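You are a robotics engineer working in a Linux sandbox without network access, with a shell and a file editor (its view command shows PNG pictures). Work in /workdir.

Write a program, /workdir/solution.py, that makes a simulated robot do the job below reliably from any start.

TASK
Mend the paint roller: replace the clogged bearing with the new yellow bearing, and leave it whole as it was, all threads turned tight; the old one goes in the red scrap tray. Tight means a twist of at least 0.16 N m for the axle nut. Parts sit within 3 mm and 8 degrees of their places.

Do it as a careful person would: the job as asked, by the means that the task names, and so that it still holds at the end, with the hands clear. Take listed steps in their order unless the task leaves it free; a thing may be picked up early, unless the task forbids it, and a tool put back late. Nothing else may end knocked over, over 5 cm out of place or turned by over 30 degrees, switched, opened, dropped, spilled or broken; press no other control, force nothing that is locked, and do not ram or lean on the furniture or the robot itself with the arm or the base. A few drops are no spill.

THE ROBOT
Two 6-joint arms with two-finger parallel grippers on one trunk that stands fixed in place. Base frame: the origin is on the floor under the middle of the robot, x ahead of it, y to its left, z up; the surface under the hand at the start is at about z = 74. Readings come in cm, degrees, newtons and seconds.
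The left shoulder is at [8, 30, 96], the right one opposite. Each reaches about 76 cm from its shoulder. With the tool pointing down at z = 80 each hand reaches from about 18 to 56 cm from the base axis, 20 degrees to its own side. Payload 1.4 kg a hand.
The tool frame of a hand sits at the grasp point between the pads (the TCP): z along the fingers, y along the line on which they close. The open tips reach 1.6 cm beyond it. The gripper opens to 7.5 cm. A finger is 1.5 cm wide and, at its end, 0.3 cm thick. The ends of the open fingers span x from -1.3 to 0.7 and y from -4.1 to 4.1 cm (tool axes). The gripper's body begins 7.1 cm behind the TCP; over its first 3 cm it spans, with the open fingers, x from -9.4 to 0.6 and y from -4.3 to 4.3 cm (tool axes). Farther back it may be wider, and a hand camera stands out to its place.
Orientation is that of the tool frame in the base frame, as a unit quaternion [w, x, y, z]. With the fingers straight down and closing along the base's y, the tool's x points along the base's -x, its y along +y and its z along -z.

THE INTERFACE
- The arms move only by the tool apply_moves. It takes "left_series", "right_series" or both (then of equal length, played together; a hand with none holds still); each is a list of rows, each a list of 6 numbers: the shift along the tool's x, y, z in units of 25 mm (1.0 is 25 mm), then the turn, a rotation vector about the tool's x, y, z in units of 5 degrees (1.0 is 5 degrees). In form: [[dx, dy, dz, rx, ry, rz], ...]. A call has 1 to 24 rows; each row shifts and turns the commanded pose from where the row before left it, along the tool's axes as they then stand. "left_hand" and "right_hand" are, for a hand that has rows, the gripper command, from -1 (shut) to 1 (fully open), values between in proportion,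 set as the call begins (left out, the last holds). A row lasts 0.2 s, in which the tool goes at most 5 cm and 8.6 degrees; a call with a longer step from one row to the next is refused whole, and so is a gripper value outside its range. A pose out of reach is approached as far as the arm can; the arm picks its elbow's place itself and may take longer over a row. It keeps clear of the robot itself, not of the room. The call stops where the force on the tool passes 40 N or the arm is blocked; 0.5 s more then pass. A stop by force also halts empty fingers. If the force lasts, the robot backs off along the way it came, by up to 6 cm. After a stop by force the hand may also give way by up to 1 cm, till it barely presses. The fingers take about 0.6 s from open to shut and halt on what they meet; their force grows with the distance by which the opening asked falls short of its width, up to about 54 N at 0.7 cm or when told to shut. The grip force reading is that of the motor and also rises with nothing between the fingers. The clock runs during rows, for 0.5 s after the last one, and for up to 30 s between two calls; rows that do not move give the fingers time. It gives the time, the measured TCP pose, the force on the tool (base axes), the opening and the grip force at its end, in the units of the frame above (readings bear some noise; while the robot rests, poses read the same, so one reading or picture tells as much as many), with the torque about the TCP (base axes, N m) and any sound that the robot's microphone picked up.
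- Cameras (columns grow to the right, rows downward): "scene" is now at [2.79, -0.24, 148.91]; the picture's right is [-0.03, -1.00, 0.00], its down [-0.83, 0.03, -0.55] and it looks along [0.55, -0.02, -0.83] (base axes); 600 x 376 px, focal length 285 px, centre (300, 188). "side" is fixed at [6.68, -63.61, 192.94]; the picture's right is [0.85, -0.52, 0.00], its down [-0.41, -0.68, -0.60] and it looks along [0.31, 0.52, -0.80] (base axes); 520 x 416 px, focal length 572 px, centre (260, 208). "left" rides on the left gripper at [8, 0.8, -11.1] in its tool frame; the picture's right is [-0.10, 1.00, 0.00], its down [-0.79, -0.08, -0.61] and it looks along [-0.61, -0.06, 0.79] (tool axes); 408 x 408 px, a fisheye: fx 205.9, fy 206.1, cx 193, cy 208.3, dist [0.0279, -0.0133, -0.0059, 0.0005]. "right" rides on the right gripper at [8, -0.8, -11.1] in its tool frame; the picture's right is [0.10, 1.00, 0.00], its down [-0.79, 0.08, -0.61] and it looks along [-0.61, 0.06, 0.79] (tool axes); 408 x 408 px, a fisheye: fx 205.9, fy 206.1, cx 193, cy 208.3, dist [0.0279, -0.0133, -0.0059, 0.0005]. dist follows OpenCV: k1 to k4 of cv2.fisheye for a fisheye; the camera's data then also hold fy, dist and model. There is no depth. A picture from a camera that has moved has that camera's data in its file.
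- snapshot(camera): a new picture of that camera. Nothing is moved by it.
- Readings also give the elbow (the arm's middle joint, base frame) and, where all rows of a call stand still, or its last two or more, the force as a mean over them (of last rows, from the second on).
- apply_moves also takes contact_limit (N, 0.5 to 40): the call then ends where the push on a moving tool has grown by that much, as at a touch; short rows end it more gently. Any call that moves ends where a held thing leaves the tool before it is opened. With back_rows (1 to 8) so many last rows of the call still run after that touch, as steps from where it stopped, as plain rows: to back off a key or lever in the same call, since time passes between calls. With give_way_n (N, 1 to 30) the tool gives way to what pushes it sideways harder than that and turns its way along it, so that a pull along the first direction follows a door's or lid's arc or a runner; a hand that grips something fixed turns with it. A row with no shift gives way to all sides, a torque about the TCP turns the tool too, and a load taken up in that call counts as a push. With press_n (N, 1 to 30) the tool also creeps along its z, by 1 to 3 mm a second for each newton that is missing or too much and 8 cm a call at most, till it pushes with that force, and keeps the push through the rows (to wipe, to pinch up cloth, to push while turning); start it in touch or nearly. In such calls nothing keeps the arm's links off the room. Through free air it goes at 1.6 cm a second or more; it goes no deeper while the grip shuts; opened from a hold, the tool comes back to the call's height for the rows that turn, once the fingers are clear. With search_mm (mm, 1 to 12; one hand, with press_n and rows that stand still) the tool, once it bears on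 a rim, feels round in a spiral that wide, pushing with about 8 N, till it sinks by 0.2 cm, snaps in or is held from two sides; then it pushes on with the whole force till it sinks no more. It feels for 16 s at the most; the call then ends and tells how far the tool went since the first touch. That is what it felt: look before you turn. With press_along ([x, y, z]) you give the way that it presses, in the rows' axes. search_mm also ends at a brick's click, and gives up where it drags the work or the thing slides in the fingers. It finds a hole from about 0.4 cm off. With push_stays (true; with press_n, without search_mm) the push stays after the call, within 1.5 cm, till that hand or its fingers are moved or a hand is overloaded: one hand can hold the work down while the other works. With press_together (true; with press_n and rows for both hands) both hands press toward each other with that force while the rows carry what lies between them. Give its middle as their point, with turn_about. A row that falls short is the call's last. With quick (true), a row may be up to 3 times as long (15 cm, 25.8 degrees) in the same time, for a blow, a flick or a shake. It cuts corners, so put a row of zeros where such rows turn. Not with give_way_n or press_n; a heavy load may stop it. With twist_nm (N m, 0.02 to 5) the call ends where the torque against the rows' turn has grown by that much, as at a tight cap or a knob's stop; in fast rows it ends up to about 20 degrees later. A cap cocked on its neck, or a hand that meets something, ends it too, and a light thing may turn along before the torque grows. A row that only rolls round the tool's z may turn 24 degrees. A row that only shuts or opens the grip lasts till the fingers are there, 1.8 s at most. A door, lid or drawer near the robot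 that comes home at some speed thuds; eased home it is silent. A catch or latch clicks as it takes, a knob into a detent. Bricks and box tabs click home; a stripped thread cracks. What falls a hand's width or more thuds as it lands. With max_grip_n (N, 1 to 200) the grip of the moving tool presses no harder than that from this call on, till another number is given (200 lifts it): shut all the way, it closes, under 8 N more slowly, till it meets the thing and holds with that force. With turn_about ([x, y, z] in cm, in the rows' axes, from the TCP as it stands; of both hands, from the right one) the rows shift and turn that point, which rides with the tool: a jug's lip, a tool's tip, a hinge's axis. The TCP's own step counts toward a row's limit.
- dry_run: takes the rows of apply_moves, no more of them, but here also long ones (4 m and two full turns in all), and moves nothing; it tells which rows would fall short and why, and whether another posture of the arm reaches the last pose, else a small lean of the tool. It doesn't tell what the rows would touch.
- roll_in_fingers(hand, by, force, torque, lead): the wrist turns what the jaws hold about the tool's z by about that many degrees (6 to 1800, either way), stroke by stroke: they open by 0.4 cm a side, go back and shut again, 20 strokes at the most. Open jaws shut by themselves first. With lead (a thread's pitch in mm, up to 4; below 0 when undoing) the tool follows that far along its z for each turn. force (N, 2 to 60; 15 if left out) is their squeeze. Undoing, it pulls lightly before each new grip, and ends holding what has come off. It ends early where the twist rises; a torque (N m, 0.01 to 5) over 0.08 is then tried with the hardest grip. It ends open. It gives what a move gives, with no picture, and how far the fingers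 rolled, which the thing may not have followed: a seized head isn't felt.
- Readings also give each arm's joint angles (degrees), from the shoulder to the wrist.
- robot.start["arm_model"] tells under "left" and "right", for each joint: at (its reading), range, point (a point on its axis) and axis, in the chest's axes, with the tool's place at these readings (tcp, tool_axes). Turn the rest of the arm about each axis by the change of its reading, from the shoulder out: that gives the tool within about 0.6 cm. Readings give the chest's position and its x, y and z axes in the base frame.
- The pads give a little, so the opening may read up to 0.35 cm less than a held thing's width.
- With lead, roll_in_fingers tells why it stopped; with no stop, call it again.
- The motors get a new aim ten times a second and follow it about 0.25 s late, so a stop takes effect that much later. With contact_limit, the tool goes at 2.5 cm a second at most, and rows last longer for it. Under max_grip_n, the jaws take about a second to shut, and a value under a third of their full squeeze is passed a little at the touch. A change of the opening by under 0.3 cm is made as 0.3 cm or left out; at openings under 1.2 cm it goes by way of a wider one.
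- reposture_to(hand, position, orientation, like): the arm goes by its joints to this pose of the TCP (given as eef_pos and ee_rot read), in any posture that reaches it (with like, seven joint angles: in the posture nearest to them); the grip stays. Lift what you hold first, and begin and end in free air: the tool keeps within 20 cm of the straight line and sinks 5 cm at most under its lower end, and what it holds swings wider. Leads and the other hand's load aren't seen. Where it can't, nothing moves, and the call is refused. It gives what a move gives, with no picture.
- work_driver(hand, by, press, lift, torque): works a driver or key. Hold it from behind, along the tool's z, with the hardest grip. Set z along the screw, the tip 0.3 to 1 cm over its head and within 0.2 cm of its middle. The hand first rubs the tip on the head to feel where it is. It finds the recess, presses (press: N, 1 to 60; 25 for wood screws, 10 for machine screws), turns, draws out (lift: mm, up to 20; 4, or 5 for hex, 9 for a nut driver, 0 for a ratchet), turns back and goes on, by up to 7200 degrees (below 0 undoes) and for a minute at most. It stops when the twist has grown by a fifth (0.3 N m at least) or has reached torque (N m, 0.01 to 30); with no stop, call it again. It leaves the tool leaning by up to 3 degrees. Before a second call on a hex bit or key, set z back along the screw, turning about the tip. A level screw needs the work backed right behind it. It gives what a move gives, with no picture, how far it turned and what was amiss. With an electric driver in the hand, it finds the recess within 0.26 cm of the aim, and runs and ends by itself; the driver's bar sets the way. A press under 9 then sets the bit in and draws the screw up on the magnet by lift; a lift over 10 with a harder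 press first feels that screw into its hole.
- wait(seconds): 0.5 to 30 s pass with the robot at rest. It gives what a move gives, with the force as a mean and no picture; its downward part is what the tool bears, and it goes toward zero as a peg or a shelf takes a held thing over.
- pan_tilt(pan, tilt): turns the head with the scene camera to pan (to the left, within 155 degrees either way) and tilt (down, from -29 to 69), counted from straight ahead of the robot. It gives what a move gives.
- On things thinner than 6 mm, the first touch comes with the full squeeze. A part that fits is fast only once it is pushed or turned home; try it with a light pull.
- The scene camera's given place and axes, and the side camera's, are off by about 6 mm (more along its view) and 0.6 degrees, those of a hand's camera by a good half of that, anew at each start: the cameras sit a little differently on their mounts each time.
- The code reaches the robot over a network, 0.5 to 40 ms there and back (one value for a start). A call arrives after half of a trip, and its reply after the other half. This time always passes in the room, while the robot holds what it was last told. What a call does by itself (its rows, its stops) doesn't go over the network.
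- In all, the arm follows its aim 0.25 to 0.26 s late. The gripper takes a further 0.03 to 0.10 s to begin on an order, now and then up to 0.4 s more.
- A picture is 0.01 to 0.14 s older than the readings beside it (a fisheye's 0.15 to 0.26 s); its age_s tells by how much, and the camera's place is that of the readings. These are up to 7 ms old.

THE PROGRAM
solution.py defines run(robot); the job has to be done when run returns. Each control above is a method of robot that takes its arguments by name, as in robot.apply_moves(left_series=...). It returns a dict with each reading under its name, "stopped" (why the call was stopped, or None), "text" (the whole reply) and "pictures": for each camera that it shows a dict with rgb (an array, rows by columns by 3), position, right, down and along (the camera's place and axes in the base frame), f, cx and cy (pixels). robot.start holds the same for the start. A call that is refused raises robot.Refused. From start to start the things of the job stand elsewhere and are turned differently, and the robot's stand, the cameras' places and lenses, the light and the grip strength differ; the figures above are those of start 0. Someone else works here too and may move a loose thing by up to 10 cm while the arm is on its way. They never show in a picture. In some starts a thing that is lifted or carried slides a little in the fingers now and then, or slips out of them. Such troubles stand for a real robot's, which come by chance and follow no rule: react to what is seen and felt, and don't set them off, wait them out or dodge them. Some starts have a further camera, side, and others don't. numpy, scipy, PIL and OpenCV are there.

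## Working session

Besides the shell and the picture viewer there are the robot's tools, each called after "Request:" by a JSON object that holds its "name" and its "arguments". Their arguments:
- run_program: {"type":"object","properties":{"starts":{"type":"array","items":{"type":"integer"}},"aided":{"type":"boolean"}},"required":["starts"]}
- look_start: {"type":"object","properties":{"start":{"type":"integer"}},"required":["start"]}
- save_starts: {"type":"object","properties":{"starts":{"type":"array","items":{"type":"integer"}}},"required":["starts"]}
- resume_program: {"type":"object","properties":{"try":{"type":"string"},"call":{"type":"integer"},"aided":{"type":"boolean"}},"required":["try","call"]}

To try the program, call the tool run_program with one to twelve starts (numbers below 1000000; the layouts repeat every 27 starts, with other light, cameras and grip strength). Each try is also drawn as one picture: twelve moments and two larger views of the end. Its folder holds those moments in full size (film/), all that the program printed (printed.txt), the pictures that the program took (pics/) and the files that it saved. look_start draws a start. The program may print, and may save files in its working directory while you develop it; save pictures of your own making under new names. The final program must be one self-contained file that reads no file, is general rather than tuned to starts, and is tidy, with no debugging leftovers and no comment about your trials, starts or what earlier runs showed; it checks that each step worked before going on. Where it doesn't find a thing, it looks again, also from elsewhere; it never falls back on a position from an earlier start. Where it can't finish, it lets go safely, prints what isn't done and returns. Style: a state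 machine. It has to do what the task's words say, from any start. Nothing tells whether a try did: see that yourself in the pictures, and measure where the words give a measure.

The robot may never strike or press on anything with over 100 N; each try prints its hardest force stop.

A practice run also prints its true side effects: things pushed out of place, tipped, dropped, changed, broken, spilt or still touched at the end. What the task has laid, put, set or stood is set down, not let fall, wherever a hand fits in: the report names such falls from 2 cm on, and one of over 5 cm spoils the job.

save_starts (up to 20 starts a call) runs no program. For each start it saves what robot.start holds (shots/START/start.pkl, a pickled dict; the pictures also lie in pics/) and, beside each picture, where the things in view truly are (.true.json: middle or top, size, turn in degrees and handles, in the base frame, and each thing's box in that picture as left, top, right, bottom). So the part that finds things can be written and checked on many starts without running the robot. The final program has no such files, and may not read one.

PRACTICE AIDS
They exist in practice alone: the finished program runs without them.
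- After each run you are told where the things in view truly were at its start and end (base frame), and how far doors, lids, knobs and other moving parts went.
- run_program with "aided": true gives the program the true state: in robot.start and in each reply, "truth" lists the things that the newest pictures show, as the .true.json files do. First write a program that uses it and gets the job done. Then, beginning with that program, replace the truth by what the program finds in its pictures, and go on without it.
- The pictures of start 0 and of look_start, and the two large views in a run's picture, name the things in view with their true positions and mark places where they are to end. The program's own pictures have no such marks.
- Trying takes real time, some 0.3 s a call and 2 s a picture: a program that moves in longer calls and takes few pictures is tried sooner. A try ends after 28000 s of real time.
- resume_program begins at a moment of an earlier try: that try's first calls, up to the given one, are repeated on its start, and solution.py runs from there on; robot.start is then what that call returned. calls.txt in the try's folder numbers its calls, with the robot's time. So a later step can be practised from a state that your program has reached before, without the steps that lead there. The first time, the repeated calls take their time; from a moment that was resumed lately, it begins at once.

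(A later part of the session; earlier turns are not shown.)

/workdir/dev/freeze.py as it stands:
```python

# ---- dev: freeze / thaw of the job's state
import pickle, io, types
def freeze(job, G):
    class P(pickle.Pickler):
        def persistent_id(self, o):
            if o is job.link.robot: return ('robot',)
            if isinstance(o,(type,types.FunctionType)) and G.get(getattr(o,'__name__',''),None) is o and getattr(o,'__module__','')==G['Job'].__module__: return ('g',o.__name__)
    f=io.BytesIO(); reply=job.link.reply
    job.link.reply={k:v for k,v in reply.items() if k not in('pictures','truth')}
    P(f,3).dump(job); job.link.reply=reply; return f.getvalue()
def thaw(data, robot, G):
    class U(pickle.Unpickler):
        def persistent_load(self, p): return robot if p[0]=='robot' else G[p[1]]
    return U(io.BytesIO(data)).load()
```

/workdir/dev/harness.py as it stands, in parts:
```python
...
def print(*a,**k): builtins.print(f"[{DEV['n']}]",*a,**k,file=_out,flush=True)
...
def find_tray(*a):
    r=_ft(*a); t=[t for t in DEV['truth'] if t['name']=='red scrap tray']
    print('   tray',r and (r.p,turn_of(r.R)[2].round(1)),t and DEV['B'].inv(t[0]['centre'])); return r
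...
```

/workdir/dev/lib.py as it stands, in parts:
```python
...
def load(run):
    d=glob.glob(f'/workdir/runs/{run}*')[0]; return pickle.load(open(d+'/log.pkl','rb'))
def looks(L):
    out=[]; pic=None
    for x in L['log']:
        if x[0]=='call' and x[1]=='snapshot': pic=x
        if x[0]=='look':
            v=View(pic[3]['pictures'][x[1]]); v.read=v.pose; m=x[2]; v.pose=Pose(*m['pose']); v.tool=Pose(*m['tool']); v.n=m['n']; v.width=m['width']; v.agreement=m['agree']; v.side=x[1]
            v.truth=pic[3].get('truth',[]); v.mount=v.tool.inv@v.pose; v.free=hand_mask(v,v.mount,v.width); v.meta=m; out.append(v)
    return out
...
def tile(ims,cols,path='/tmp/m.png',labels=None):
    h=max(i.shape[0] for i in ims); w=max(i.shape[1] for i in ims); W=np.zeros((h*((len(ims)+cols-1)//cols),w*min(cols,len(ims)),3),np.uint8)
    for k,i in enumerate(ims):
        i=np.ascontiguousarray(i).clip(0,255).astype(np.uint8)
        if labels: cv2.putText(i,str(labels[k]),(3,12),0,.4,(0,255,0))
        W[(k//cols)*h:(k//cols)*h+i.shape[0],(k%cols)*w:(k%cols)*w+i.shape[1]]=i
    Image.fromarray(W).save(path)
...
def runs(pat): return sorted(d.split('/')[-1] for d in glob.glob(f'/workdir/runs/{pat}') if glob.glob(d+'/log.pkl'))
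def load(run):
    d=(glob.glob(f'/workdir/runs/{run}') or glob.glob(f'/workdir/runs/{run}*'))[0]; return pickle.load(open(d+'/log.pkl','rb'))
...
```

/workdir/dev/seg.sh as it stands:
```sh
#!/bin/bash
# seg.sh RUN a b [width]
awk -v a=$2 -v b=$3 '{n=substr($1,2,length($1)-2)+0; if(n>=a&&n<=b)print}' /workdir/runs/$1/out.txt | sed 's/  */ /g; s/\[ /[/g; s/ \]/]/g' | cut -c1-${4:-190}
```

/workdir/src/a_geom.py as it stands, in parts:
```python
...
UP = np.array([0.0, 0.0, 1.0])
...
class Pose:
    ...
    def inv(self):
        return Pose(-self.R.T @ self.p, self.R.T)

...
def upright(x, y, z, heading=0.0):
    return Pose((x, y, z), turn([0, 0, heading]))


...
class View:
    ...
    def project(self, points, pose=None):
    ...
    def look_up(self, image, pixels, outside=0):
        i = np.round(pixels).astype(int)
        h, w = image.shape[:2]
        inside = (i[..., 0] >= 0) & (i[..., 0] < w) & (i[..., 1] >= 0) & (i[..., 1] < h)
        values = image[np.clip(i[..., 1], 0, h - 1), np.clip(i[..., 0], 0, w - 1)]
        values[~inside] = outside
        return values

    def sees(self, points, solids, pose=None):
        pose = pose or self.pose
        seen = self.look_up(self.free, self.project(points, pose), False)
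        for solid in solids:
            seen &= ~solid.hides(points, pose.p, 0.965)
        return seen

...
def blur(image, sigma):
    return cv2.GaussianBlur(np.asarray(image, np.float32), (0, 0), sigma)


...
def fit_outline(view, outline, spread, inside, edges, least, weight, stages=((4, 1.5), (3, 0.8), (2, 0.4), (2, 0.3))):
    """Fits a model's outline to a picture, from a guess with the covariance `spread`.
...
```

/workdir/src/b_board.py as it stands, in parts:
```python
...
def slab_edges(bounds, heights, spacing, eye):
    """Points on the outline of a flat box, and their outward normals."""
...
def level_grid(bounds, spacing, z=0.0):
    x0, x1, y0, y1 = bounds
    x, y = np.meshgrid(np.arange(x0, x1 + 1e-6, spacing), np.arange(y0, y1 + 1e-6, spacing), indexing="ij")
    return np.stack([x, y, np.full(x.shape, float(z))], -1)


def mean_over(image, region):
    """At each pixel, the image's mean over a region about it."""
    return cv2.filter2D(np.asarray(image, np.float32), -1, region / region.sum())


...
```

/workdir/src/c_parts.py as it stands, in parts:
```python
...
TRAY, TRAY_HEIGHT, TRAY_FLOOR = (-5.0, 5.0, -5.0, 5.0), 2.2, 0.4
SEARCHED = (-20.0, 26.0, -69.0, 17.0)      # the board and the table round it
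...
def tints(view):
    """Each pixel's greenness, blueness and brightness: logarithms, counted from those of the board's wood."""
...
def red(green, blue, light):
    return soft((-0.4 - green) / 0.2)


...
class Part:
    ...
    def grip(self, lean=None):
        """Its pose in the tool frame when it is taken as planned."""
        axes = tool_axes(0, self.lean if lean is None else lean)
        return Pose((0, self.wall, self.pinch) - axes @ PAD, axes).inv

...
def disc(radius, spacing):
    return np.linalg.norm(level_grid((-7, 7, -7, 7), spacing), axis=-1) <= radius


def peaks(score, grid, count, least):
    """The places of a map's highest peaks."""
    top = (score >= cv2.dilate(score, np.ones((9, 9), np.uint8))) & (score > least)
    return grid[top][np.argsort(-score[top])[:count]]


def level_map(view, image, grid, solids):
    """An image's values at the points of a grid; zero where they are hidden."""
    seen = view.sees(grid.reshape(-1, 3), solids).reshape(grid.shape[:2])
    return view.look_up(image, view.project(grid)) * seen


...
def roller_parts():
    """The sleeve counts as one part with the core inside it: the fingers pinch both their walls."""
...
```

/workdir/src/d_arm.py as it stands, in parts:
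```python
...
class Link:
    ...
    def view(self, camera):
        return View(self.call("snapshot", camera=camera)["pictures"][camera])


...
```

```bash
cd /workdir && dev/seg.sh 027_start26 362 440 180 | grep -v "settle\|travel\|align" | head -70
```

```text
[362] fit new bearing [-0.08 0.01 15.58] tilt 0.5 moved [0. -0.01 0.03] agree 1.00 col 1.00 | err [-0.09 0.02 0.03] tilt 1 foot 15.5
[365] fit new bearing [-0.14 0.02 14.45] tilt 1.1 moved [0. 0. 0.01] agree 1.00 col 1.00 | err [-0.02 0.04 -0.] tilt 2 foot 14.3
[365] after tap part [-0.2 0.04 14.43] lag [-0.1 0.8 -0.3 0.4 -0.1 -0.] F [-4.1, 0.4, -0.8] T [0.01, -0.05, 0.03] w 2.44 17.5
[365] = tap 14.45
[365] = slip_over [-0.15 0.04]
[365] seat
[367] after carry part [0.01 0.01 3.69] lag [0.2 0.4 1.1 -1.3 0.5 0.5] F [0.6, 1.0, 1.9] T [-0.04, 0.05, -0.07] w 2.38 19.9
[381] fit new bearing [-0.07 -0.16 3.59] tilt 1.6 moved [-0.01 -0.18 -0.05] agree 0.88 col 1.00 | err [-0.05 -0.15 0.54] tilt 2 foot 3.0
[381] fit new bearing [-0.08 -0.1 3.33] tilt 1.6 moved [-0.03 -0.11 -0.31] agree 0.92 col 1.00 | err [-0.06 -0.08 0.28] tilt 2 foot 3.0
[395] fit new bearing [-0.02 -0.08 3.55] tilt 1.3 moved [0. 0. -0.03] agree 0.90 col 1.00 | err [0. -0.06 0.5] tilt 2 foot 2.9
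[396] after carry part [-0.08 -0.13 3.46] lag [0.3 0.7 0.6 -1.6 1.1 0.6] F [2.4, 1.0, 4.3] T [0.0, 0.05, -0.04] w 2.38 19.7
[398] fit new bearing [-0.02 -0.09 3.48] tilt 0.7 moved [0. 0. -0.03] agree 0.92 col 1.00 | err [-0.02 -0.07 0.43] tilt 1 foot 3.0
[399] after carry part [-0.14 -0.06 3.49] lag [0.4 -0.9 -0.7 0.6 1.1 0.4] F [0.1, 0.4, -1.8] T [-0.12, -0.02, 0.01] w 2.38 19.4
[402] fit new bearing [-0.02 -0.06 3.47] tilt 0.8 moved [-0. 0.01 -0.03] agree 0.92 col 1.00 | err [-0.02 -0.05 0.42] tilt 1 foot 3.0
[403] after carry part [-0.11 -0.07 3.37] lag [0.3 1.4 0.7 -1.7 1. -0.] F [-1.8, 0.4, 4.8] T [0.04, 0.06, 0.04] w 2.38 19.1
[405] fit new bearing [-0.02 -0.06 3.42] tilt 0.7 moved [-0. 0.01 -0.02] agree 0.92 col 1.00 | err [-0.12 -0.05 0.37] tilt 1 foot 3.0
[406] after carry part [-0.08 -0.04 3.52] lag [0.3 -1. -0.4 0.4 0.9 -0.] F [1.6, 1.4, -1.7] T [-0.11, -0.01, 0.01] w 2.38 19.3
[409] fit new bearing [-0.04 -0.04 3.48] tilt 0.7 moved [-0. 0.01 -0.02] agree 0.94 col 1.00 | err [-0.03 -0.03 0.43] tilt 1 foot 3.0
[410] after carry part [-0.11 -0.08 3.37] lag [0.2 1.3 0.8 -1.9 0.9 -0.] F [-1.6, 0.3, 4.8] T [0.06, 0.07, 0.05] w 2.38 19.3
[412] fit new bearing [-0.03 -0.05 3.4] tilt 0.6 moved [-0. 0. -0.01] agree 0.94 col 1.00 | err [-0.12 -0.04 0.35] tilt 1 foot 3.0
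[412] Trouble: the new bearing does not get down to its seat.
[413] TRUE clogged bearing [-3.9 -26.2 0.8] tilt 0 foot 0.0 | believed [-3.94 -25.94 0.]
[413] TRUE new bearing [0.1 0. 3.9] tilt 1 foot 3.0 | believed [-0.03 -0.05 3.4]
[413] TRUE sleeve [-4.3 -10.8 4.9] tilt 0 foot 0.0 | believed [-4.24 -10.72 0.]
[413] TRUE end bearing [4.1 -11.2 0.5] tilt 0 foot 0.0 | believed [4.01 -11.13 0.]
[413] TRUE nut [-1.1 -19.1 0.7] tilt 0 foot 0.0 | believed [-1.07 -18.92 0.]
[413] recover
[415] after carry part [-0.13 -0.06 16.38] lag [-0.1 -1.3 -0.4 0.4 0.5 -0.1] F [-0.1, -0.6, -2.3] T [-0.06, -0.07, -0.03] w 2.38 19.5
[417] fit new bearing [0.01 -0.03 16.36] tilt 0.6 moved [0.03 0.01 -0.06] agree 0.77 col 1.00 | err [-0.08 -0.03 0.41] tilt 2 foot 15.9
[417] set_down [4. -18. 0.]
[421] fit new bearing [4.02 -17.81 2.55] tilt 1.0 moved [-0.01 0.09 -0.] agree 0.79 col 1.00 | err [0.02 -0.03 0.5] tilt 6 foot 1.7
[422] after carry part [3.96 -17.8 0.67] lag [-0.1 0.8 0.2 -0.6 -0.7 -0.] F [0.8, 0.0, 1.5] T [0.08, 0.02, 0.06] w 2.38 19.4
[423] after carry part [4.1 -18.13 0.47] lag [0. 1.3 0.7 -1.1 -0.6 -0.5] F [-4.4, 1.0, 2.5] T [0.08, 0.05, 0.03] w 2.38 19.5
[425] fit new bearing [4.16 -18.17 0.43] tilt 0.5 moved [0. -0.05 -0.06] agree 0.80 col 1.00 | err [-0.05 -0.06 0.38] tilt 0 foot 0.0
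[425] let_go new bearing [4.16 -18.17 0.]
[429] fit new bearing [4.18 -18.03 0.] tilt 0.0 moved [0.03 0.14 0.] agree 1.00 col 1.00 | err [-0.02 0.07 0.05] tilt 0 foot 0.0
[429] inspect
[434] fit clogged bearing [-3.94 -26.13 0.] tilt 0.0 moved [-0. -0.18 0.] agree 0.77 col 1.00 | err [-0.04 0.07 0.05] tilt 0 foot 0.0
[434] fit new bearing [4.16 -18.05 -0.] tilt 0.0 moved [-0.02 -0.02 -0.] agree 0.94 col 0.79 | err [-0.04 0.05 0.05] tilt 0 foot 0.0
[434] fit sleeve [-4.25 -10.74 -0.04] tilt 0.4 moved [-0.01 -0.02 -0.04] agree 0.94 col 0.99 | err [0.02 0.08 0.01] tilt 0 foot 0.0
[434] fit end bearing [3.99 -11.13 -0.] tilt 0.0 moved [-0.02 -0.01 -0.] agree 0.94 col 0.89 | err [-0.11 0.07 0.05] tilt 0 foot 0.0
[434] fit nut [-1.14 -19.02 -0.] tilt 0.0 moved [-0.07 -0.1 -0.] agree 0.80 col 0.99 | err [-0.04 0.08 0.05] tilt 0 foot 0.0
[434] search
[434] put_on
[434] fetch new bearing left (-12,)
[434] park
[434] approach new bearing -12 0.0
[440] fit new bearing [4.19 -17.94 0.01] tilt 0.1 moved [0.03 0.1 0.01] agree 1.00 col 1.00 | err [-0.01 0.16 0.06] tilt 0 foot 0.0
```

```bash
cd /workdir && dev/seg.sh 027_start26 1045 1100 180 | grep -v "settle\|align" | head -50; cat dev/lib.py | head -80
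```

```text
[1045] fit end bearing [-0.18 0.34 12.89] tilt 0.0 moved [-0.09 0.14 -0.01] agree 1.00 col 0.88 | err [-0.18 -0.06 -0.06] tilt 0 foot 12.9
[1045] fit nut [-0.17 0.32 14.02] tilt 0.0 moved [0.01 -0.02 0.02] agree 0.80 col 1.00 | err [-0.17 -0.08 -0.03] tilt 0 foot 14.0
[1045] fit nut [-0.15 0.31 14.01] tilt 0.0 moved [-0.07 0.11 -0.] agree 0.83 col 1.00 | err [-0.15 -0.09 -0.04] tilt 0 foot 14.0
[1045] = measure_nut 0.02
[1045] scrap
[1045] park
[1045] travel [-16.56 25.54 22.85]
[1047] calibrate [4. -44. 0.]
[1048] travel [-7.01 -46.03 21.25]
[1052] travel [-7.01 -46.03 21.25]
[1055] travel [-7.01 -46.03 21.25]
[1058] travel [-7.01 -46.03 21.25]
[1061] travel [-7.01 -46.03 21.25]
[1064] state [-0.29 -0.01 0.36 0.95 0.59 0.03] mount [-0.4 0.09 0.13 -0.2 0.01 0.03]
[1064] locate_tray right
[1064] travel [-6.42 -51.78 21.25]
[1067] tray None [8. -51.5 1.1]
[1067] travel [-6.42 -51.78 21.25]
[1070] tray None [8. -51.5 1.1]
[1070] travel [-6.42 -51.78 21.25]
[1073] tray None [8. -51.5 1.1]
[1073] travel [-7.57 -43.51 21.25]
[1076] tray None [8. -51.5 1.1]
[1076] Trouble: the scrap tray is nowhere in sight.
[1077] TRUE clogged bearing [-3.9 -26.1 0.8] tilt 0 foot 0.0 | believed [-3.94 -26.13 0.]
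[1077] TRUE new bearing [0. 0.4 3.8] tilt 0 foot 3.0 | believed [-0. 0.03 3.]
[1077] TRUE sleeve [-0.1 0.4 8.4] tilt 0 foot 3.5 | believed [-0.07 0.05 3.5]
[1077] TRUE end bearing [0. 0.4 13.5] tilt 0 foot 12.9 | believed [-0.18 0.34 12.9]
[1077] TRUE nut [0. 0.4 14.8] tilt 0 foot 14.0 | believed [-0.15 0.31 14.01]
[1077] recover
[1077] inspect
[1077] park
[1077] travel [-16.04 -70.99 22.59]
[1079] travel [-6.98 1.22 21.25]
[1082] fit nut [-0.11 0.33 14.01] tilt 0.0 moved [-0.02 0.06 -0.] agree 0.69 col 0.51 | err [-0.11 -0.07 -0.04] tilt 0 foot 14.0
[1082] = seen_on_axle True
[1082] travel [-9.75 -7.65 21.25]
[1085] fit clogged bearing [-3.97 -26.16 -0.] tilt 0.0 moved [-0.03 -0.03 -0.] agree 0.68 col 0.99 | err [-0.07 -0.06 0.05] tilt 0 foot 0.0
[1085] search
[1085] scrap
[1085] park
[1085] travel [-16.6 25.76 22.89]
[1087] locate_tray right
[1087] travel [-6.42 -51.78 21.25]
[1090] tray None [8. -51.5 1.1]
[1090] travel [-6.42 -51.78 21.25]
[1093] tray (array([8.27, -51.8 , 0.]), np.float64(-0.2)) [8. -51.5 1.1]
[1093] fetch clogged bearing right (10, 25, 35)
[1093] park
[1093] approach clogged bearing 10 0.0
import sys,pickle,glob,json
for f in sorted(glob.glob('/workdir/src/*.py')): exec(open(f).read())
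from PIL import Image, ImageDraw
np.set_printoptions(precision=2, suppress=True, linewidth=220)
def load(run):
    d=glob.glob(f'/workdir/runs/{run}*')[0]; return pickle.load(open(d+'/log.pkl','rb'))
def looks(L):
    out=[]; pic=None
    for x in L['log']:
        if x[0]=='call' and x[1]=='snapshot': pic=x
        if x[0]=='look':
            v=View(pic[3]['pictures'][x[1]]); v.read=v.pose; m=x[2]; v.pose=Pose(*m['pose']); v.tool=Pose(*m['tool']); v.n=m['n']; v.width=m['width']; v.agreement=m['agree']; v.side=x[1]
            v.truth=pic[3].get('truth',[]); v.mount=v.tool.inv@v.pose; v.free=hand_mask(v,v.mount,v.width); v.meta=m; out.append(v)
    return out
def true_board(start):
    T={t['name']:t for t in start['truth']}; b=T['roller work board']; R=turn([0,0,b['yaw']+90])
    return Pose(np.r_[b['centre'][:2],74.9]+R@[-9,26,0],R)
def rect(v,origin,ex,ey,half=3.2,res=.02,grid=.5):
    t=np.arange(-half,half+1e-6,res); P=np.array(origin,float)+t[None,:,None]*np.array(ex)+t[::-1,None,None]*np.array(ey)
    px=v.project(P).astype(np.float32); im=cv2.remap(v.rgb,px[...,0],px[...,1],cv2.INTER_CUBIC).clip(0,255).astype(np.uint8)
    n=len(t)
    if grid:
        for g in np.arange(-int(half/grid),int(half/grid)+1)*grid:
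            k=int(round((g+half)/res)); w=3 if abs(g-round(g))>.01 else 6
            im[n//2-w:n//2+w,k]=(0,255,0); im[k,n//2-w:n//2+w]=(0,255,0)
    return im
def plan(v,c,**k): return rect(v,c,(1,0,0),(0,1,0),**k)
def elev(v,c,**k):
    d=np.array(c)-v.pose.p; d[2]=0; d=unit(d); return rect(v,c,np.cross(d,UP),UP,**k)
def tile(ims,cols,path='/tmp/m.png',labels=None):
    h=max(i.shape[0] for i in ims); w=max(i.shape[1] for i in ims); W=np.zeros((h*((len(ims)+cols-1)//cols),w*min(cols,len(ims)),3),np.uint8)
    for k,i in enumerate(ims):
        i=np.ascontiguousarray(i).clip(0,255).astype(np.uint8)
        if labels: cv2.putText(i,str(labels[k]),(3,12),0,.4,(0,255,0))
        W[(k//cols)*h:(k//cols)*h+i.shape[0],(k%cols)*w:(k%cols)*w+i.shape[1]]=i
    Image.fromarray(W).save(path)
NAMES={'nut':'axle nut','end bearing':'black end','sleeve':'sleeve','core':'core','clogged bearing':'clogged','new bearing':'new yellow'}
def truths(v,B,parts):
    """true poses (upright approximations; tilt reported) of parts in a view"""
    out={}
    for p in parts:
        for t in v.truth:
            if NAMES[p.name] in t['name'] and 'centre' in t: out[p.name]=(Pose(B.inv(t['centre'])-p.height/2*UP),t['tilt'])
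    return out
def runs(pat): return sorted(d.split('/')[-1] for d in glob.glob(f'/workdir/runs/{pat}') if glob.glob(d+'/log.pkl'))
def load(run):
    d=(glob.glob(f'/workdir/runs/{run}') or glob.glob(f'/workdir/runs/{run}*'))[0]; return pickle.load(open(d+'/log.pkl','rb'))
def overlay(v,scale=1.3,parts=True):
    im=cv2.resize(v.rgb.clip(0,255).astype(np.uint8),None,fx=scale,fy=scale,interpolation=cv2.INTER_CUBIC)
    def dots(P,c):
        P=P[v.sees(P,[])]
        for x,y in (v.project(P)+.5)*scale-.5: cv2.circle(im,(int(round(x)),int(round(y))),0 if scale<1.6 else 1,c,-1)
    dots(slab_edges(BOARD,BOARD_EDGE_Z,.7,v.pose.p)[0],(255,0,255)); dots(slab_edges(PLATE,PLATE_EDGE_Z,.4,v.pose.p)[0],(0,255,255))
    if parts:
        for p in roller_parts():
            if p.name in v.meta['parts']:
                g=Pose(*v.meta['parts'][p.name]); dots(g(p.edges(g.inv(v.pose.p))[0][::2]),(0,255,0))
    return im
```

```bash
cd /workdir && cat dev/mock.py dev/replay.py
```

```text
# mock.py START [fault ...]: runs the job's logic on ideal kinematics with a toy world (no pictures)
import sys,time,traceback
exec(open('/workdir/dev/lib.py').read())
def mock(n,faults=(),verbose=False):
    S=pickle.load(open(f'/workdir/shots/{n}/start.pkl','rb'))
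    T={t['name']:t for f in sorted(glob.glob(f'/workdir/shots/{n}/pics/*.true.json')) for t in json.load(open(f))['things']}
    B=true_board({'truth':list(T.values())})
    W={p.name:upright(0,0,p.seat) for p in roller_parts()}; PT={p.name:p for p in roller_parts()}
    W['new bearing']=upright(*B.inv(T['new yellow bearing']['centre'])[:2],0) if 'new yellow bearing' in T else upright(2,-21,0)
    class R:
        start=S; n=0; reply=dict(S); held={}; nut=0.0; on=True; lifts=0
        class Refused(Exception): pass
        K={s:Kinematics(S,s) for s in('left','right')}
        q={s:np.array(S[s+'_joint angles'])[REAL_JOINTS] for s in K}; c=dict(q); cmd={}
        def wait(s,**k): return s.reply
        pan_tilt=wait
        def snapshot(s,camera): return dict(pictures=S['pictures'])
        def apply_moves(s,**k):
            s.n+=1; side='left' if 'left_series' in k else 'right'; K=s.K[side]; r=s.reply=dict(s.reply); r['stopped']=None
            tool=B.inv@K.pose(s.q[side]); g=k.get(side+'_hand')
            if g is not None:
                if g>-1:
                    r[side+'_width']=(g+1)*3.75
                    if side in s.held:
                        nm,_=s.held.pop(side); p=W[nm].p
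                        z=(14+min(s.nut,.87) if nm=='nut' else PT[nm].seat) if np.hypot(*p[:2])<1 else .4 if p[1]<-46 else 0
                        if p[2]-z>.8: print('  FELL',nm,p)
                        W[nm]=upright(*p[:2]*(z<1),z)
                elif side not in s.held:
                    r[side+'_width']=0.0
                    for nm,p in W.items():
                        d=tool(PAD)-p.p
                        if abs(np.hypot(*d[:2])-PT[nm].wall)<.8 and abs(d[2]-PT[nm].pinch)<.55: s.held[side]=(nm,tool.inv@p); r[side+'_width']=PT[nm].width
            r[side+'_ft_torque']=[0,0,0]
            for row in k[side+'_series']:
                assert np.linalg.norm(row[:3])<=2.001 and np.linalg.norm(row[3:])<=8.6/5+1e-3
                s.cmd[side]=s.cmd.get(side,K.pose(s.q[side]))@Pose(np.array(row[:3])*2.5,turn(np.array(row[3:])*5))
                s.c[side]=K.solve(s.cmd[side],s.c[side])[0]; f=Arm.FRICTION*.9; s.q[side]=np.clip(s.q[side],s.c[side]-f,s.c[side]+f)
                new=B.inv@K.pose(s.q[side])
                if side in s.held:
                    nm,g=s.held[side]; was=W[nm].p[2]; W[nm]=new@g
                    if nm=='nut' and np.hypot(*W[nm].p[:2])<1 and W[nm].p[2]<15.8:
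                        s.nut=min(s.nut+wrapped(heading_of(new)-heading_of(tool))*.15/360,.9)
                        if s.nut<.86: W[nm]=upright(0,0,14+max(s.nut,0))
                        if s.nut<0:
                            r[side+'_ft_torque']=[0,0,-s.nut*50]
                            if 'twist_nm' in k and -s.nut*50>.2: r['stopped']='torque grew'; s.cmd.pop(side); break
                    if was<PT[nm].seat*(np.hypot(*W[nm].p[:2])<1)+1.2<=W[nm].p[2]:
                        s.lifts+=1
                        if f'drop{s.lifts}' in faults:
                            s.held.pop(side); p=W[nm].p; r[side+'_width']=0.0; r['stopped']='held thing left'; s.cmd.pop(side)
                            W[nm]=upright(0,0,14.87 if nm=='nut' else PT[nm].seat) if np.hypot(*p[:2])<1 else upright(p[0]+1,p[1]-1,0); break
                tool=new
            P=K.pose(s.q[side]); x,y,z,w=Rotation.from_matrix(P.R).as_quat(); a=np.zeros(7); a[REAL_JOINTS]=s.q[side]
            r[side+'_eef_pos']=P.p; r[side+'_ee_rot']=[w,x,y,z]; r[side+'_joint angles']=a
            return r
    class V: pass
    def take_view(self,solids):
        v=V(); v.tool=self.pose; v.pose=v.tool@self.mount; v.agreement=.9; return v
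    def fit(self,view,guess,spread,solids=(),pivot=0):
        t=W[self.name]; ok=np.linalg.norm(t.p-guess.p)<.5+3*max(spread[:3]); return (Pose(t.p,turn(np.cross(guess.R[:,2],t.R[:,2])*57.3)@guess.R) if ok else guess),.9*ok,.9*ok
    Arm.take_view=take_view; Arm.calibrate_mount=lambda s:True; Part.fit=fit; Part.likely_places=lambda s,v,so:[W[s.name].p]
    G=globals(); G['find_board']=lambda *a:B; G['find_tray']=lambda *a:upright(8,-51.5,0); Job.tray_is_there=lambda s,h:True
    def settle(self,pose,within=0,height=0,tip=Pose(),tries=0):
        q=self.joints_for(pose@tip.inv)[0]; self.play([q]); r.q[self.side]=q; self.play([],1); self.aim=self.read_joints(); return np.zeros(6)
    Arm.settle=settle
    r=R(); job=Job(r); log=[]
    for name in('set_down','approach'):
        for h in job.hands:
            def wrap(f=getattr(h,name),name=name,h=h):
                def g(*a,**k):
                    if name=='set_down': log.append(f'{h.side[0]}:{h.held.name[:3]}>{a[0][0]:.0f},{a[0][1]:.0f}')
                    elif f'move_{a[0].name[:3]}' in faults and a[0] not in job.bench.stack: faults.remove(f'move_{a[0].name[:3]}'); W[a[0].name]=W[a[0].name].shifted([5,-6,0])
                    return f(*a,**k)
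                return g
            setattr(h,name,wrap())
    t=time.time()
    try: job.run()
    except Exception: traceback.print_exc()
    print(n,job.hand.side,r.n,'calls %.0fs'%(time.time()-t),' '.join(log),'|',' '.join('%.1f'%p.p[2] for p in W.values()))
for a in sys.argv[1].split(','): mock(int(a),list(sys.argv[2:]))
# replay.py RUN call [call..] : replays a run's own program on its logged replies, freezes the job just before call+1
import sys,pickle,os
exec(open('/workdir/dev/freeze.py').read())
d='/workdir/runs/'+sys.argv[1]; want=sorted(map(int,sys.argv[2:])); L=pickle.load(open(d+'/log.pkl','rb')); calls=[x for x in L['log'] if x[0]=='call']
os.makedirs('/tmp/rp',exist_ok=True); os.chdir('/tmp/rp'); os.makedirs('/workdir/frozen',exist_ok=True)
G={'__name__':'sol'}; exec(open(d+'/solution.py').read(),G)
class Done(BaseException): pass
class R:
    start=L['start']; n=0
    class Refused(Exception): pass
    def __getattr__(s,name):
        def f(**k):
            x=calls[s.n]; assert x[1]==name,(s.n,name,x[1]); s.n+=1; return x[3]
        return f
r=R(); G['DEV']['B']=G['true_board'](r.start); job=G['Job'](r)
def hook(cls,name):
    f=getattr(cls,name)
    def g(self,*a,**k):
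        if r.n in want:
            pickle.dump({'job':freeze(job,G),'start':{k:v for k,v in r.start.items()},'n':r.n},open(f'/workdir/frozen/{sys.argv[1]}_{r.n}.pkl','wb')); print('frozen',r.n,'before',name); want.remove(r.n)
            if not want: raise Done
        return f(self,*a,**k)
    setattr(cls,name,g)
for n in('take_off','set_aside','seat','slip_over','put_on','screw_on','tighten','scrap','unscrew','regrip_nut'): hook(G['Job'],n)
for n in('set_down','align','approach'): hook(G['Hand'],n)
try: job.run()
except Done: pass
```

```bash
cd /workdir && cat > /tmp/t.py <<'E'
exec(open('/workdir/dev/lib.py').read())
L=load('027_start26'); V=[v for v in looks(L) if 1064<v.n<1095 and v.side=='right']
ims=[]
for v in V:
    r=red(*tints(v)); print(v.n, v.agreement, r.max(), find_tray(v,[]) )
    ims+= [v.rgb, np.dstack([r*255]*3)]
    g,b,l=tints(v); px=v.project(np.array([[8,-51.5,.4],[10,-49,.4],[6,-54,.4]])); print(v.look_up(v.tints,px), v.look_up(v.rgb,px))
tile(ims[:8],4)
E
python3 /tmp/t.py
```

```text
1067 0.7603550295857988 1.0 None
[[-0.68 -0.21 -0.29]
 [-0.8  -0.29 -0.47]
 [-0.66 -0.18 -0.29]] [[208.  86.  73.]
 [189.  68.  56.]
 [203.  85.  74.]]
1070 0.9058823529411765 1.0 None
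[[-0.75 -0.23 -0.3 ]
 [-0.79 -0.32 -0.43]
 [-0.72 -0.23 -0.34]] [[208.  79.  67.]
 [194.  70.  55.]
 [197.  77.  64.]]
1073 0.9743589743589743 1.0 None
[[-0.69 -0.18 -0.27]
 [-0.74 -0.23 -0.39]
 [-0.68 -0.17 -0.34]] [[198.  80.  68.]
 [183.  70.  58.]
 [183.  74.  64.]]
1076 0.7824675324675324 1.0 None
[[-0.64 -0.16 -0.13]
 [-0.71 -0.21 -0.27]
 [-0.61 -0.14 -0.16]] [[215.  93.  79.]
 [197.  78.  67.]
 [202.  91.  77.]]
1090 0.7559523809523809 1.0 None
[[-0.71 -0.19 -0.32]
 [-0.77 -0.31 -0.46]
 [-0.66 -0.17 -0.3 ]] [[189.  71.  64.]
 [178.  66.  51.]
 [189.  80.  71.]]
1093 0.9186046511627907 1.0 <__main__.Pose object at 0x7f6a38d2b8f0>
[[-0.73 -0.25 -0.3 ]
 [-0.8  -0.3  -0.43]
 [-0.68 -0.2  -0.29]] [[217.  86.  69.]
 [204.  73.  59.]
 [215.  89.  76.]]
```

View /tmp/m.png

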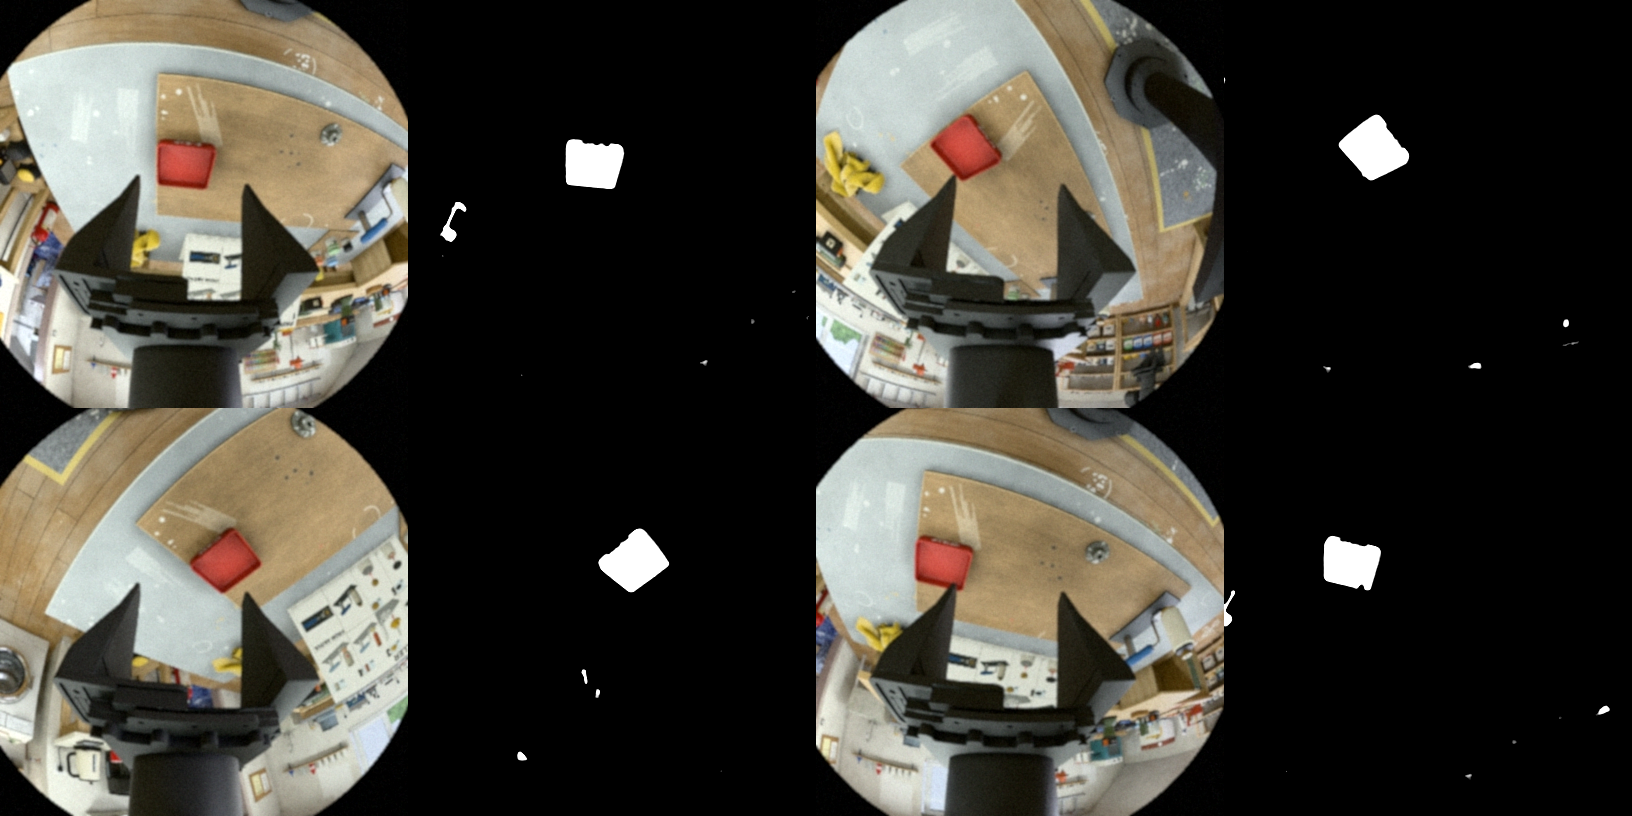

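```bash
cd /workdir && cat > /tmp/t.py <<'E'
exec(open('/workdir/dev/lib.py').read())
import re
def ft(view, solids, mode):
    redness, grid = red(*tints(view)), level_grid(SEARCHED, 0.5, TRAY_HEIGHT / 2)
    score = mean_over(level_map(view, redness, grid, solids), disc(TRAY[1], 0.5))
    out=[]
    for place in peaks(score, grid, 2, 0.5):
        def pose_at(step): return upright(*place[:2] + step[:2], 0, step[2])
        def outline(step):
            pose = pose_at(step)
            points, outward = slab_edges(TRAY, (0, TRAY_HEIGHT), 0.5, pose.inv(view.pose.p))
            seen = view.sees(pose(points), solids)
            normals = view.normals(points, np.cross(outward, UP), outward, pose.inv @ view.pose)[seen]
            return lambda s: view.project(pose_at(s)(points[seen]))+(s[3]*normals if mode else 0), normals
        if mode==0: step, _, a = fit_outline(view, outline, np.diag([1.0, 1.0, 400.0]), redness, blur(view.rgb, 0.6), 7, 3.0)
        if mode==1: step, _, a = fit_outline(view, outline, np.diag([1.0, 1.0, 400.0,.25]), redness, blur(view.rgb, 0.6), 7, 3.0)
        if mode==2: step, _, a = fit_outline(view, outline, np.diag([1.0, 1.0, 400.0,.25]), redness, blur(redness,1), .15, 3.0)
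        out.append((pose_at(step).p[:2]-(8,-51.5)).round(2).tolist()+[round(step[2],1),round(step[-1],1),round(a,2)])
    return out
for r in runs('027*'):
    L=load(r); ns=[int(x) for x in re.findall(r'\[(\d+)\]\s+tray ',open(f'/workdir/runs/{r}/out.txt').read())]
    for v in looks(L):
        if v.n in ns: print(r[-2:],v.n,*[ft(v,[],m) for m in (0,1,2)])
E
python3 /tmp/t.py | sed 's/np.float64//g'
```

```text
16 1068 [[0.16, -0.05, (3.7), (3.7), (0.51)]] [[0.1, -0.06, (0.2), (-0.9), (0.94)]] [[-0.0, 0.03, (-0.1), (-0.6), (0.74)]]
17 762 [[-0.17, 0.02, (2.2), (2.2), (0.49)]] [[0.07, -0.09, (0.3), (-1.2), (0.78)]] [[-0.03, 0.01, (0.3), (-0.4), (0.72)]]
17 765 [[0.22, -0.26, (0.4), (0.4), (0.51)]] [[0.02, -0.13, (0.0), (-0.9), (0.65)]] [[0.09, 0.01, (-0.1), (-0.7), (0.82)]]
18 1018 [[0.2, -0.09, (3.0), (3.0), (0.49)]] [[0.06, -0.12, (0.4), (-0.9), (0.93)]] [[-0.01, -0.05, (-0.1), (-0.6), (0.74)]]
18 1021 [[0.17, -0.25, (-0.2), (-0.2), (0.49)]] [[0.03, -0.09, (-0.1), (-0.8), (0.74)]] [[0.04, 0.02, (-0.1), (-0.7), (0.74)]]
18 1024 [[0.18, -0.19, (-1.6), (-1.6), (0.4)]] [[-0.01, -0.03, (-0.3), (-1.0), (0.96)]] [[-0.08, 0.07, (-0.0), (-0.6), (0.74)]]
18 1027 [[0.25, 0.14, (0.3), (0.3), (0.53)]] [[0.05, -0.03, (-0.2), (-0.9), (0.95)]] [[0.0, 0.04, (-0.3), (-0.7), (0.72)]]
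19 1060 [[0.15, -0.16, (2.6), (2.6), (0.51)]] [[-0.0, -0.16, (0.5), (-0.8), (0.88)]] [[-0.1, -0.06, (-0.0), (-0.4), (0.74)]]
20 1067 [[0.17, 0.13, (0.5), (0.5), (0.44)]] [[-0.01, -0.08, (0.2), (-1.1), (0.96)]] [[-0.06, 0.0, (0.4), (-0.7), (0.74)]]
20 1070 [[0.14, -0.28, (-0.4), (-0.4), (0.59)]] [[-0.03, -0.31, (-2.2), (-0.4), (0.67)]] [[0.07, -0.0, (-0.4), (-0.7), (0.7)]]
21 1128 [[0.21, -0.05, (3.3), (3.3), (0.46)]] [[0.08, -0.07, (0.5), (-0.9), (0.96)]] [[-0.02, 0.03, (-0.3), (-0.6), (0.72)]]
21 1131 [[0.27, -0.28, (0.5), (0.5), (0.57)]] [[0.04, -0.09, (0.2), (-0.9), (0.72)]] [[0.28, -0.03, (-0.5), (-0.4), (0.62)]]
22 1263 [[-0.19, -0.27, (0.5), (0.5), (0.71)]] [[-0.25, -0.28, (0.5), (0.2), (0.76)]] [[-0.1, -0.02, (-0.1), (-0.2), (0.71)]]
25 1006 [[0.23, 0.01, (2.5), (2.5), (0.44)]] [[0.09, -0.03, (-0.0), (-0.9), (0.94)]] [[0.01, 0.06, (-0.3), (-0.4), (0.71)]]
25 1009 [[-0.17, -0.26, (-0.2), (-0.2), (0.72)]] [[0.09, -0.07, (0.0), (-1.0), (0.65)]] [[-0.06, -0.02, (-0.1), (-0.2), (0.73)]]
26 1067 [[-0.02, -0.11, (5.1), (5.1), (0.4)]] [[-0.03, -0.13, (-0.2), (-1.2), (0.9)]] [[-0.1, -0.03, (-0.1), (-1.0), (0.72)]]
26 1070 [[0.52, -0.33, (-0.2), (-0.2), (0.49)]] [[0.27, -0.33, (0.1), (-0.0), (0.6)]] [[0.21, -0.05, (-0.5), (-0.9), (0.63)]]
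26 1073 [[-0.39, -0.21, (0.1), (0.1), (0.46)]] [[-0.12, -0.03, (0.2), (-1.0), (0.85)]] [[-0.15, 0.05, (0.0), (-0.8), (0.72)]]
26 1076 [[0.11, -0.24, (-2.8), (-2.8), (0.45)]] [[-0.04, -0.06, (-1.3), (-1.0), (0.85)]] [[0.27, -0.0, (-0.6), (-1.0), (0.63)]]
26 1090 [[-0.36, 0.12, (-0.1), (-0.1), (0.5)]] [[-0.01, -0.1, (-0.1), (-1.2), (0.88)]] [[-0.07, -0.02, (0.0), (-1.0), (0.72)]]
26 1093 [[0.27, -0.3, (-0.2), (-0.2), (0.57)]] [[-0.25, -0.29, (-0.3), (-0.3), (0.74)]] [[0.21, -0.04, (-0.7), (-0.9), (0.57)]]
```

```bash
cd /workdir && cat /tmp/n.py; python3 /tmp/n.py '027_start1[69]' | cut -c1-420; python3 /tmp/n.py '027_start2[06]' | cut -c1-420
```

```text
exec(open('/workdir/dev/lib.py').read())
import re
for r in runs(sys.argv[1]):
    L=load(r); txt=open(f'runs/{r}/out.txt').read()
    m=re.search(r'\[(\d+)\] screw_on',txt)
    if not m: continue
    a=int(m.group(1)); b=int(re.search(r'\[(\d+)\] scrap',txt).group(1)); n=0; out=[]; seq=[]
    for x in L['log']:
        if x[0]!='call': continue
        n+=1
        if not a<n<=b: continue
        k,rep=x[2],x[3]
        if x[1]=='apply_moves':
            side='left' if 'left_series' in k else 'right'; rows=np.array(k[side+'_series']); tz=rep[side+'_ft_torque'][2]
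            if 'twist_nm' in k:
                s=rep['stopped']
                out.append(('S%s(%.2f%s)'%(re.search(r'row (\d+)',s).group(1),tz,'L' if 'left the' in s else '') if s else '.%02d'%round(tz*100))+('s' if abs(rows[2%len(rows),5])<1 else ''))
            elif len(rows)<=4 and .1<abs(rows[:,5].sum())<.5 and rep[side+'_finger_force']>30: seq.append(tz); continue
        if seq:
            out.append('T[%d:%s]'%(len(seq),' '.join('%d'%round(100*t) for t in seq[-12:]) if max(seq)>.2 else '%.2f'%max(seq))); seq=[]
        if x[1]=='snapshot':
            t=[t for t in rep.get('truth',[]) if t['name']=='axle nut']
            if t and (not out or not out[-1].startswith('z')): out.append('z%.1f'%(t[0]['foot_top_z'][0]-88.9))
    print(r[-7:],' '.join(out),'\n')
start16 .05 z0.8 .10 .10 S4(-0.07) z0.7 T[38:0.13] z0.6 .06 z0.6 .07 .01 .07 z0.4 .14 .10 .12 z0.3 .05 .07 .10s .07s z0.1 .10s .03s .37s S3(0.01)s z0.0 T[1:40] z0.0 

start19 .10 z0.8 .07 .03 S4(-0.04) z0.7 T[39:0.13] z0.6 .11 z0.6 .05 .02 S3(-0.04) z0.5 T[39:0.14] z0.5 .06 z0.4 .09 S3(-0.07) z0.4 T[39:0.15] z0.3 .03 z0.3 .07 S3(0.00)s z0.2 T[39:0.15] z0.2 .07s .05s z0.2 .08s .12s .14s .21s .61s S4(-0.02L)s z0.0 T[11:14 17 14 14 12 8 2 3 17 24 35] z0.0 

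start20 .08 z0.8 .02 .06 S4(-0.06) z0.7 T[38:0.16] z0.6 .08 z0.6 S14(-0.07) z0.6 T[39:0.13] z0.5 .05 z0.5 .06 .04 S15(0.00)s z0.4 T[39:0.14] z0.4 .07s .09s z0.3 .07s .10s .10s .07s .13s .04s z0.1 S7(0.00)s z0.1 T[39:0.13] z0.1 .11s .06s z0.1 .07s S1(-0.08L)s z0.0 T[9:8 1 3 1 8 16 20 28 47] z0.0 

start26 .05 z0.8 .03 .04 .06 z0.6 .06 .08 .06 z0.5 .06 S4(-0.09) z0.4 T[39:0.13] z0.4 .04 z0.3 S6(-0.04) z0.3 T[39:0.14] z0.3 .05 z0.2 S3(-0.05)s z0.2 T[38:0.14] z0.2 .08s .07s z0.2 .08s .06s .16s .09s .89s S20(0.00L)s z0.0 T[2:24 41] z0.0 
```

```bash
cd /workdir && for d in runs/027*; do echo -n "${d: -2}: "; awk '/approach sleeve/{f=1} f&&/settle/{s=$0} f&&/after shut/{print s; print; f=0; g=1} g&&/fit sleeve/{print; g=0}' $d/out.txt | sed 's/  */ /g; s/\[ /[/g' | python3 -c "
import sys,re
o=[]
for l in sys.stdin:
    if 'settle' in l: o.append('| e%s'%l.split('->')[1].split(']')[0].split()[-1])
    if 'after shut' in l: o.append('z%s w%s'%(l.split('tcp')[1].split(']')[0].split()[-1],l.split(' w ')[1].split()[0]))
    if 'fit sleeve' in l: o.append('t'+l.split('tilt')[1].split()[0]+' p'+l.split('sleeve')[1].split(']')[0].split()[-1])
print(*o)"; done; python3 - <<'E'
exec(open('/workdir/dev/lib.py').read())
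s=roller_parts()[2]; print(s.grip().inv.p)
E
```

```text
16: | e0.02 z14.08 w1.22 t2.9 p3.48 | e-0.25 z11.03 w0.98 t2.0 p-0.02 | e0.04 z10.59 w1.34 t1.0 p-0.04
17: | e-0.05 z14.17 w1.24 t3.4 p3.48 | e-0.02 z10.67 w1.24 t1.7 p-0.04
18: | e-0.2 z14.34 w1.31 t3.5 p3.55 | e-0.05 z10.69 w1.31 t2.4 p0.02
19: | e-0.07 z14.22 w1.3 t2.0 p3.47 | e0.01 z10.64 w1.28 t2.6 p0.04
20: | e-0.06 z14.14 w1.3 t2.4 p3.49 | e0.01 z10.63 w1.3 t1.0 p-0.04
21: | e0.08 z14.06 w1.33 t3.3 p3.52 | e0.03 z10.62 w1.33 t1.8 p-0.03
22: | e-0.07 z14.24 w1.22 t4.0 p3.54 | e0.06 z10.62 w1.3 t3.5 p0.03 | e-0.05 z14.19 w1.3 t2.9 p3.5
23: | e-0.04 z14.18 w1.41 t7.5 p3.61 | e-0.01 z10.65 w1.29 t2.5 p0.04
24: | e-0.05 z14.21 w1.31 t2.2 p3.45 | e-0.06 z10.94 w1.22 t3.7 p0.04
25: | e0.05 z14.08 w1.29 t3.1 p3.51 | e0.01 z10.61 w1.33 t1.3 p-0.01
26: | e0.07 z14.05 w1.33 t2.8 p3.49 | e0.07 z10.57 w1.33 t2.6 p0.
39: | e-0.06 z14.25 w1.33 t2.5 p3.53 | e-0.06 z10.71 w1.35 t1.8 p0.04
[-0.35  2.1  10.65]
```

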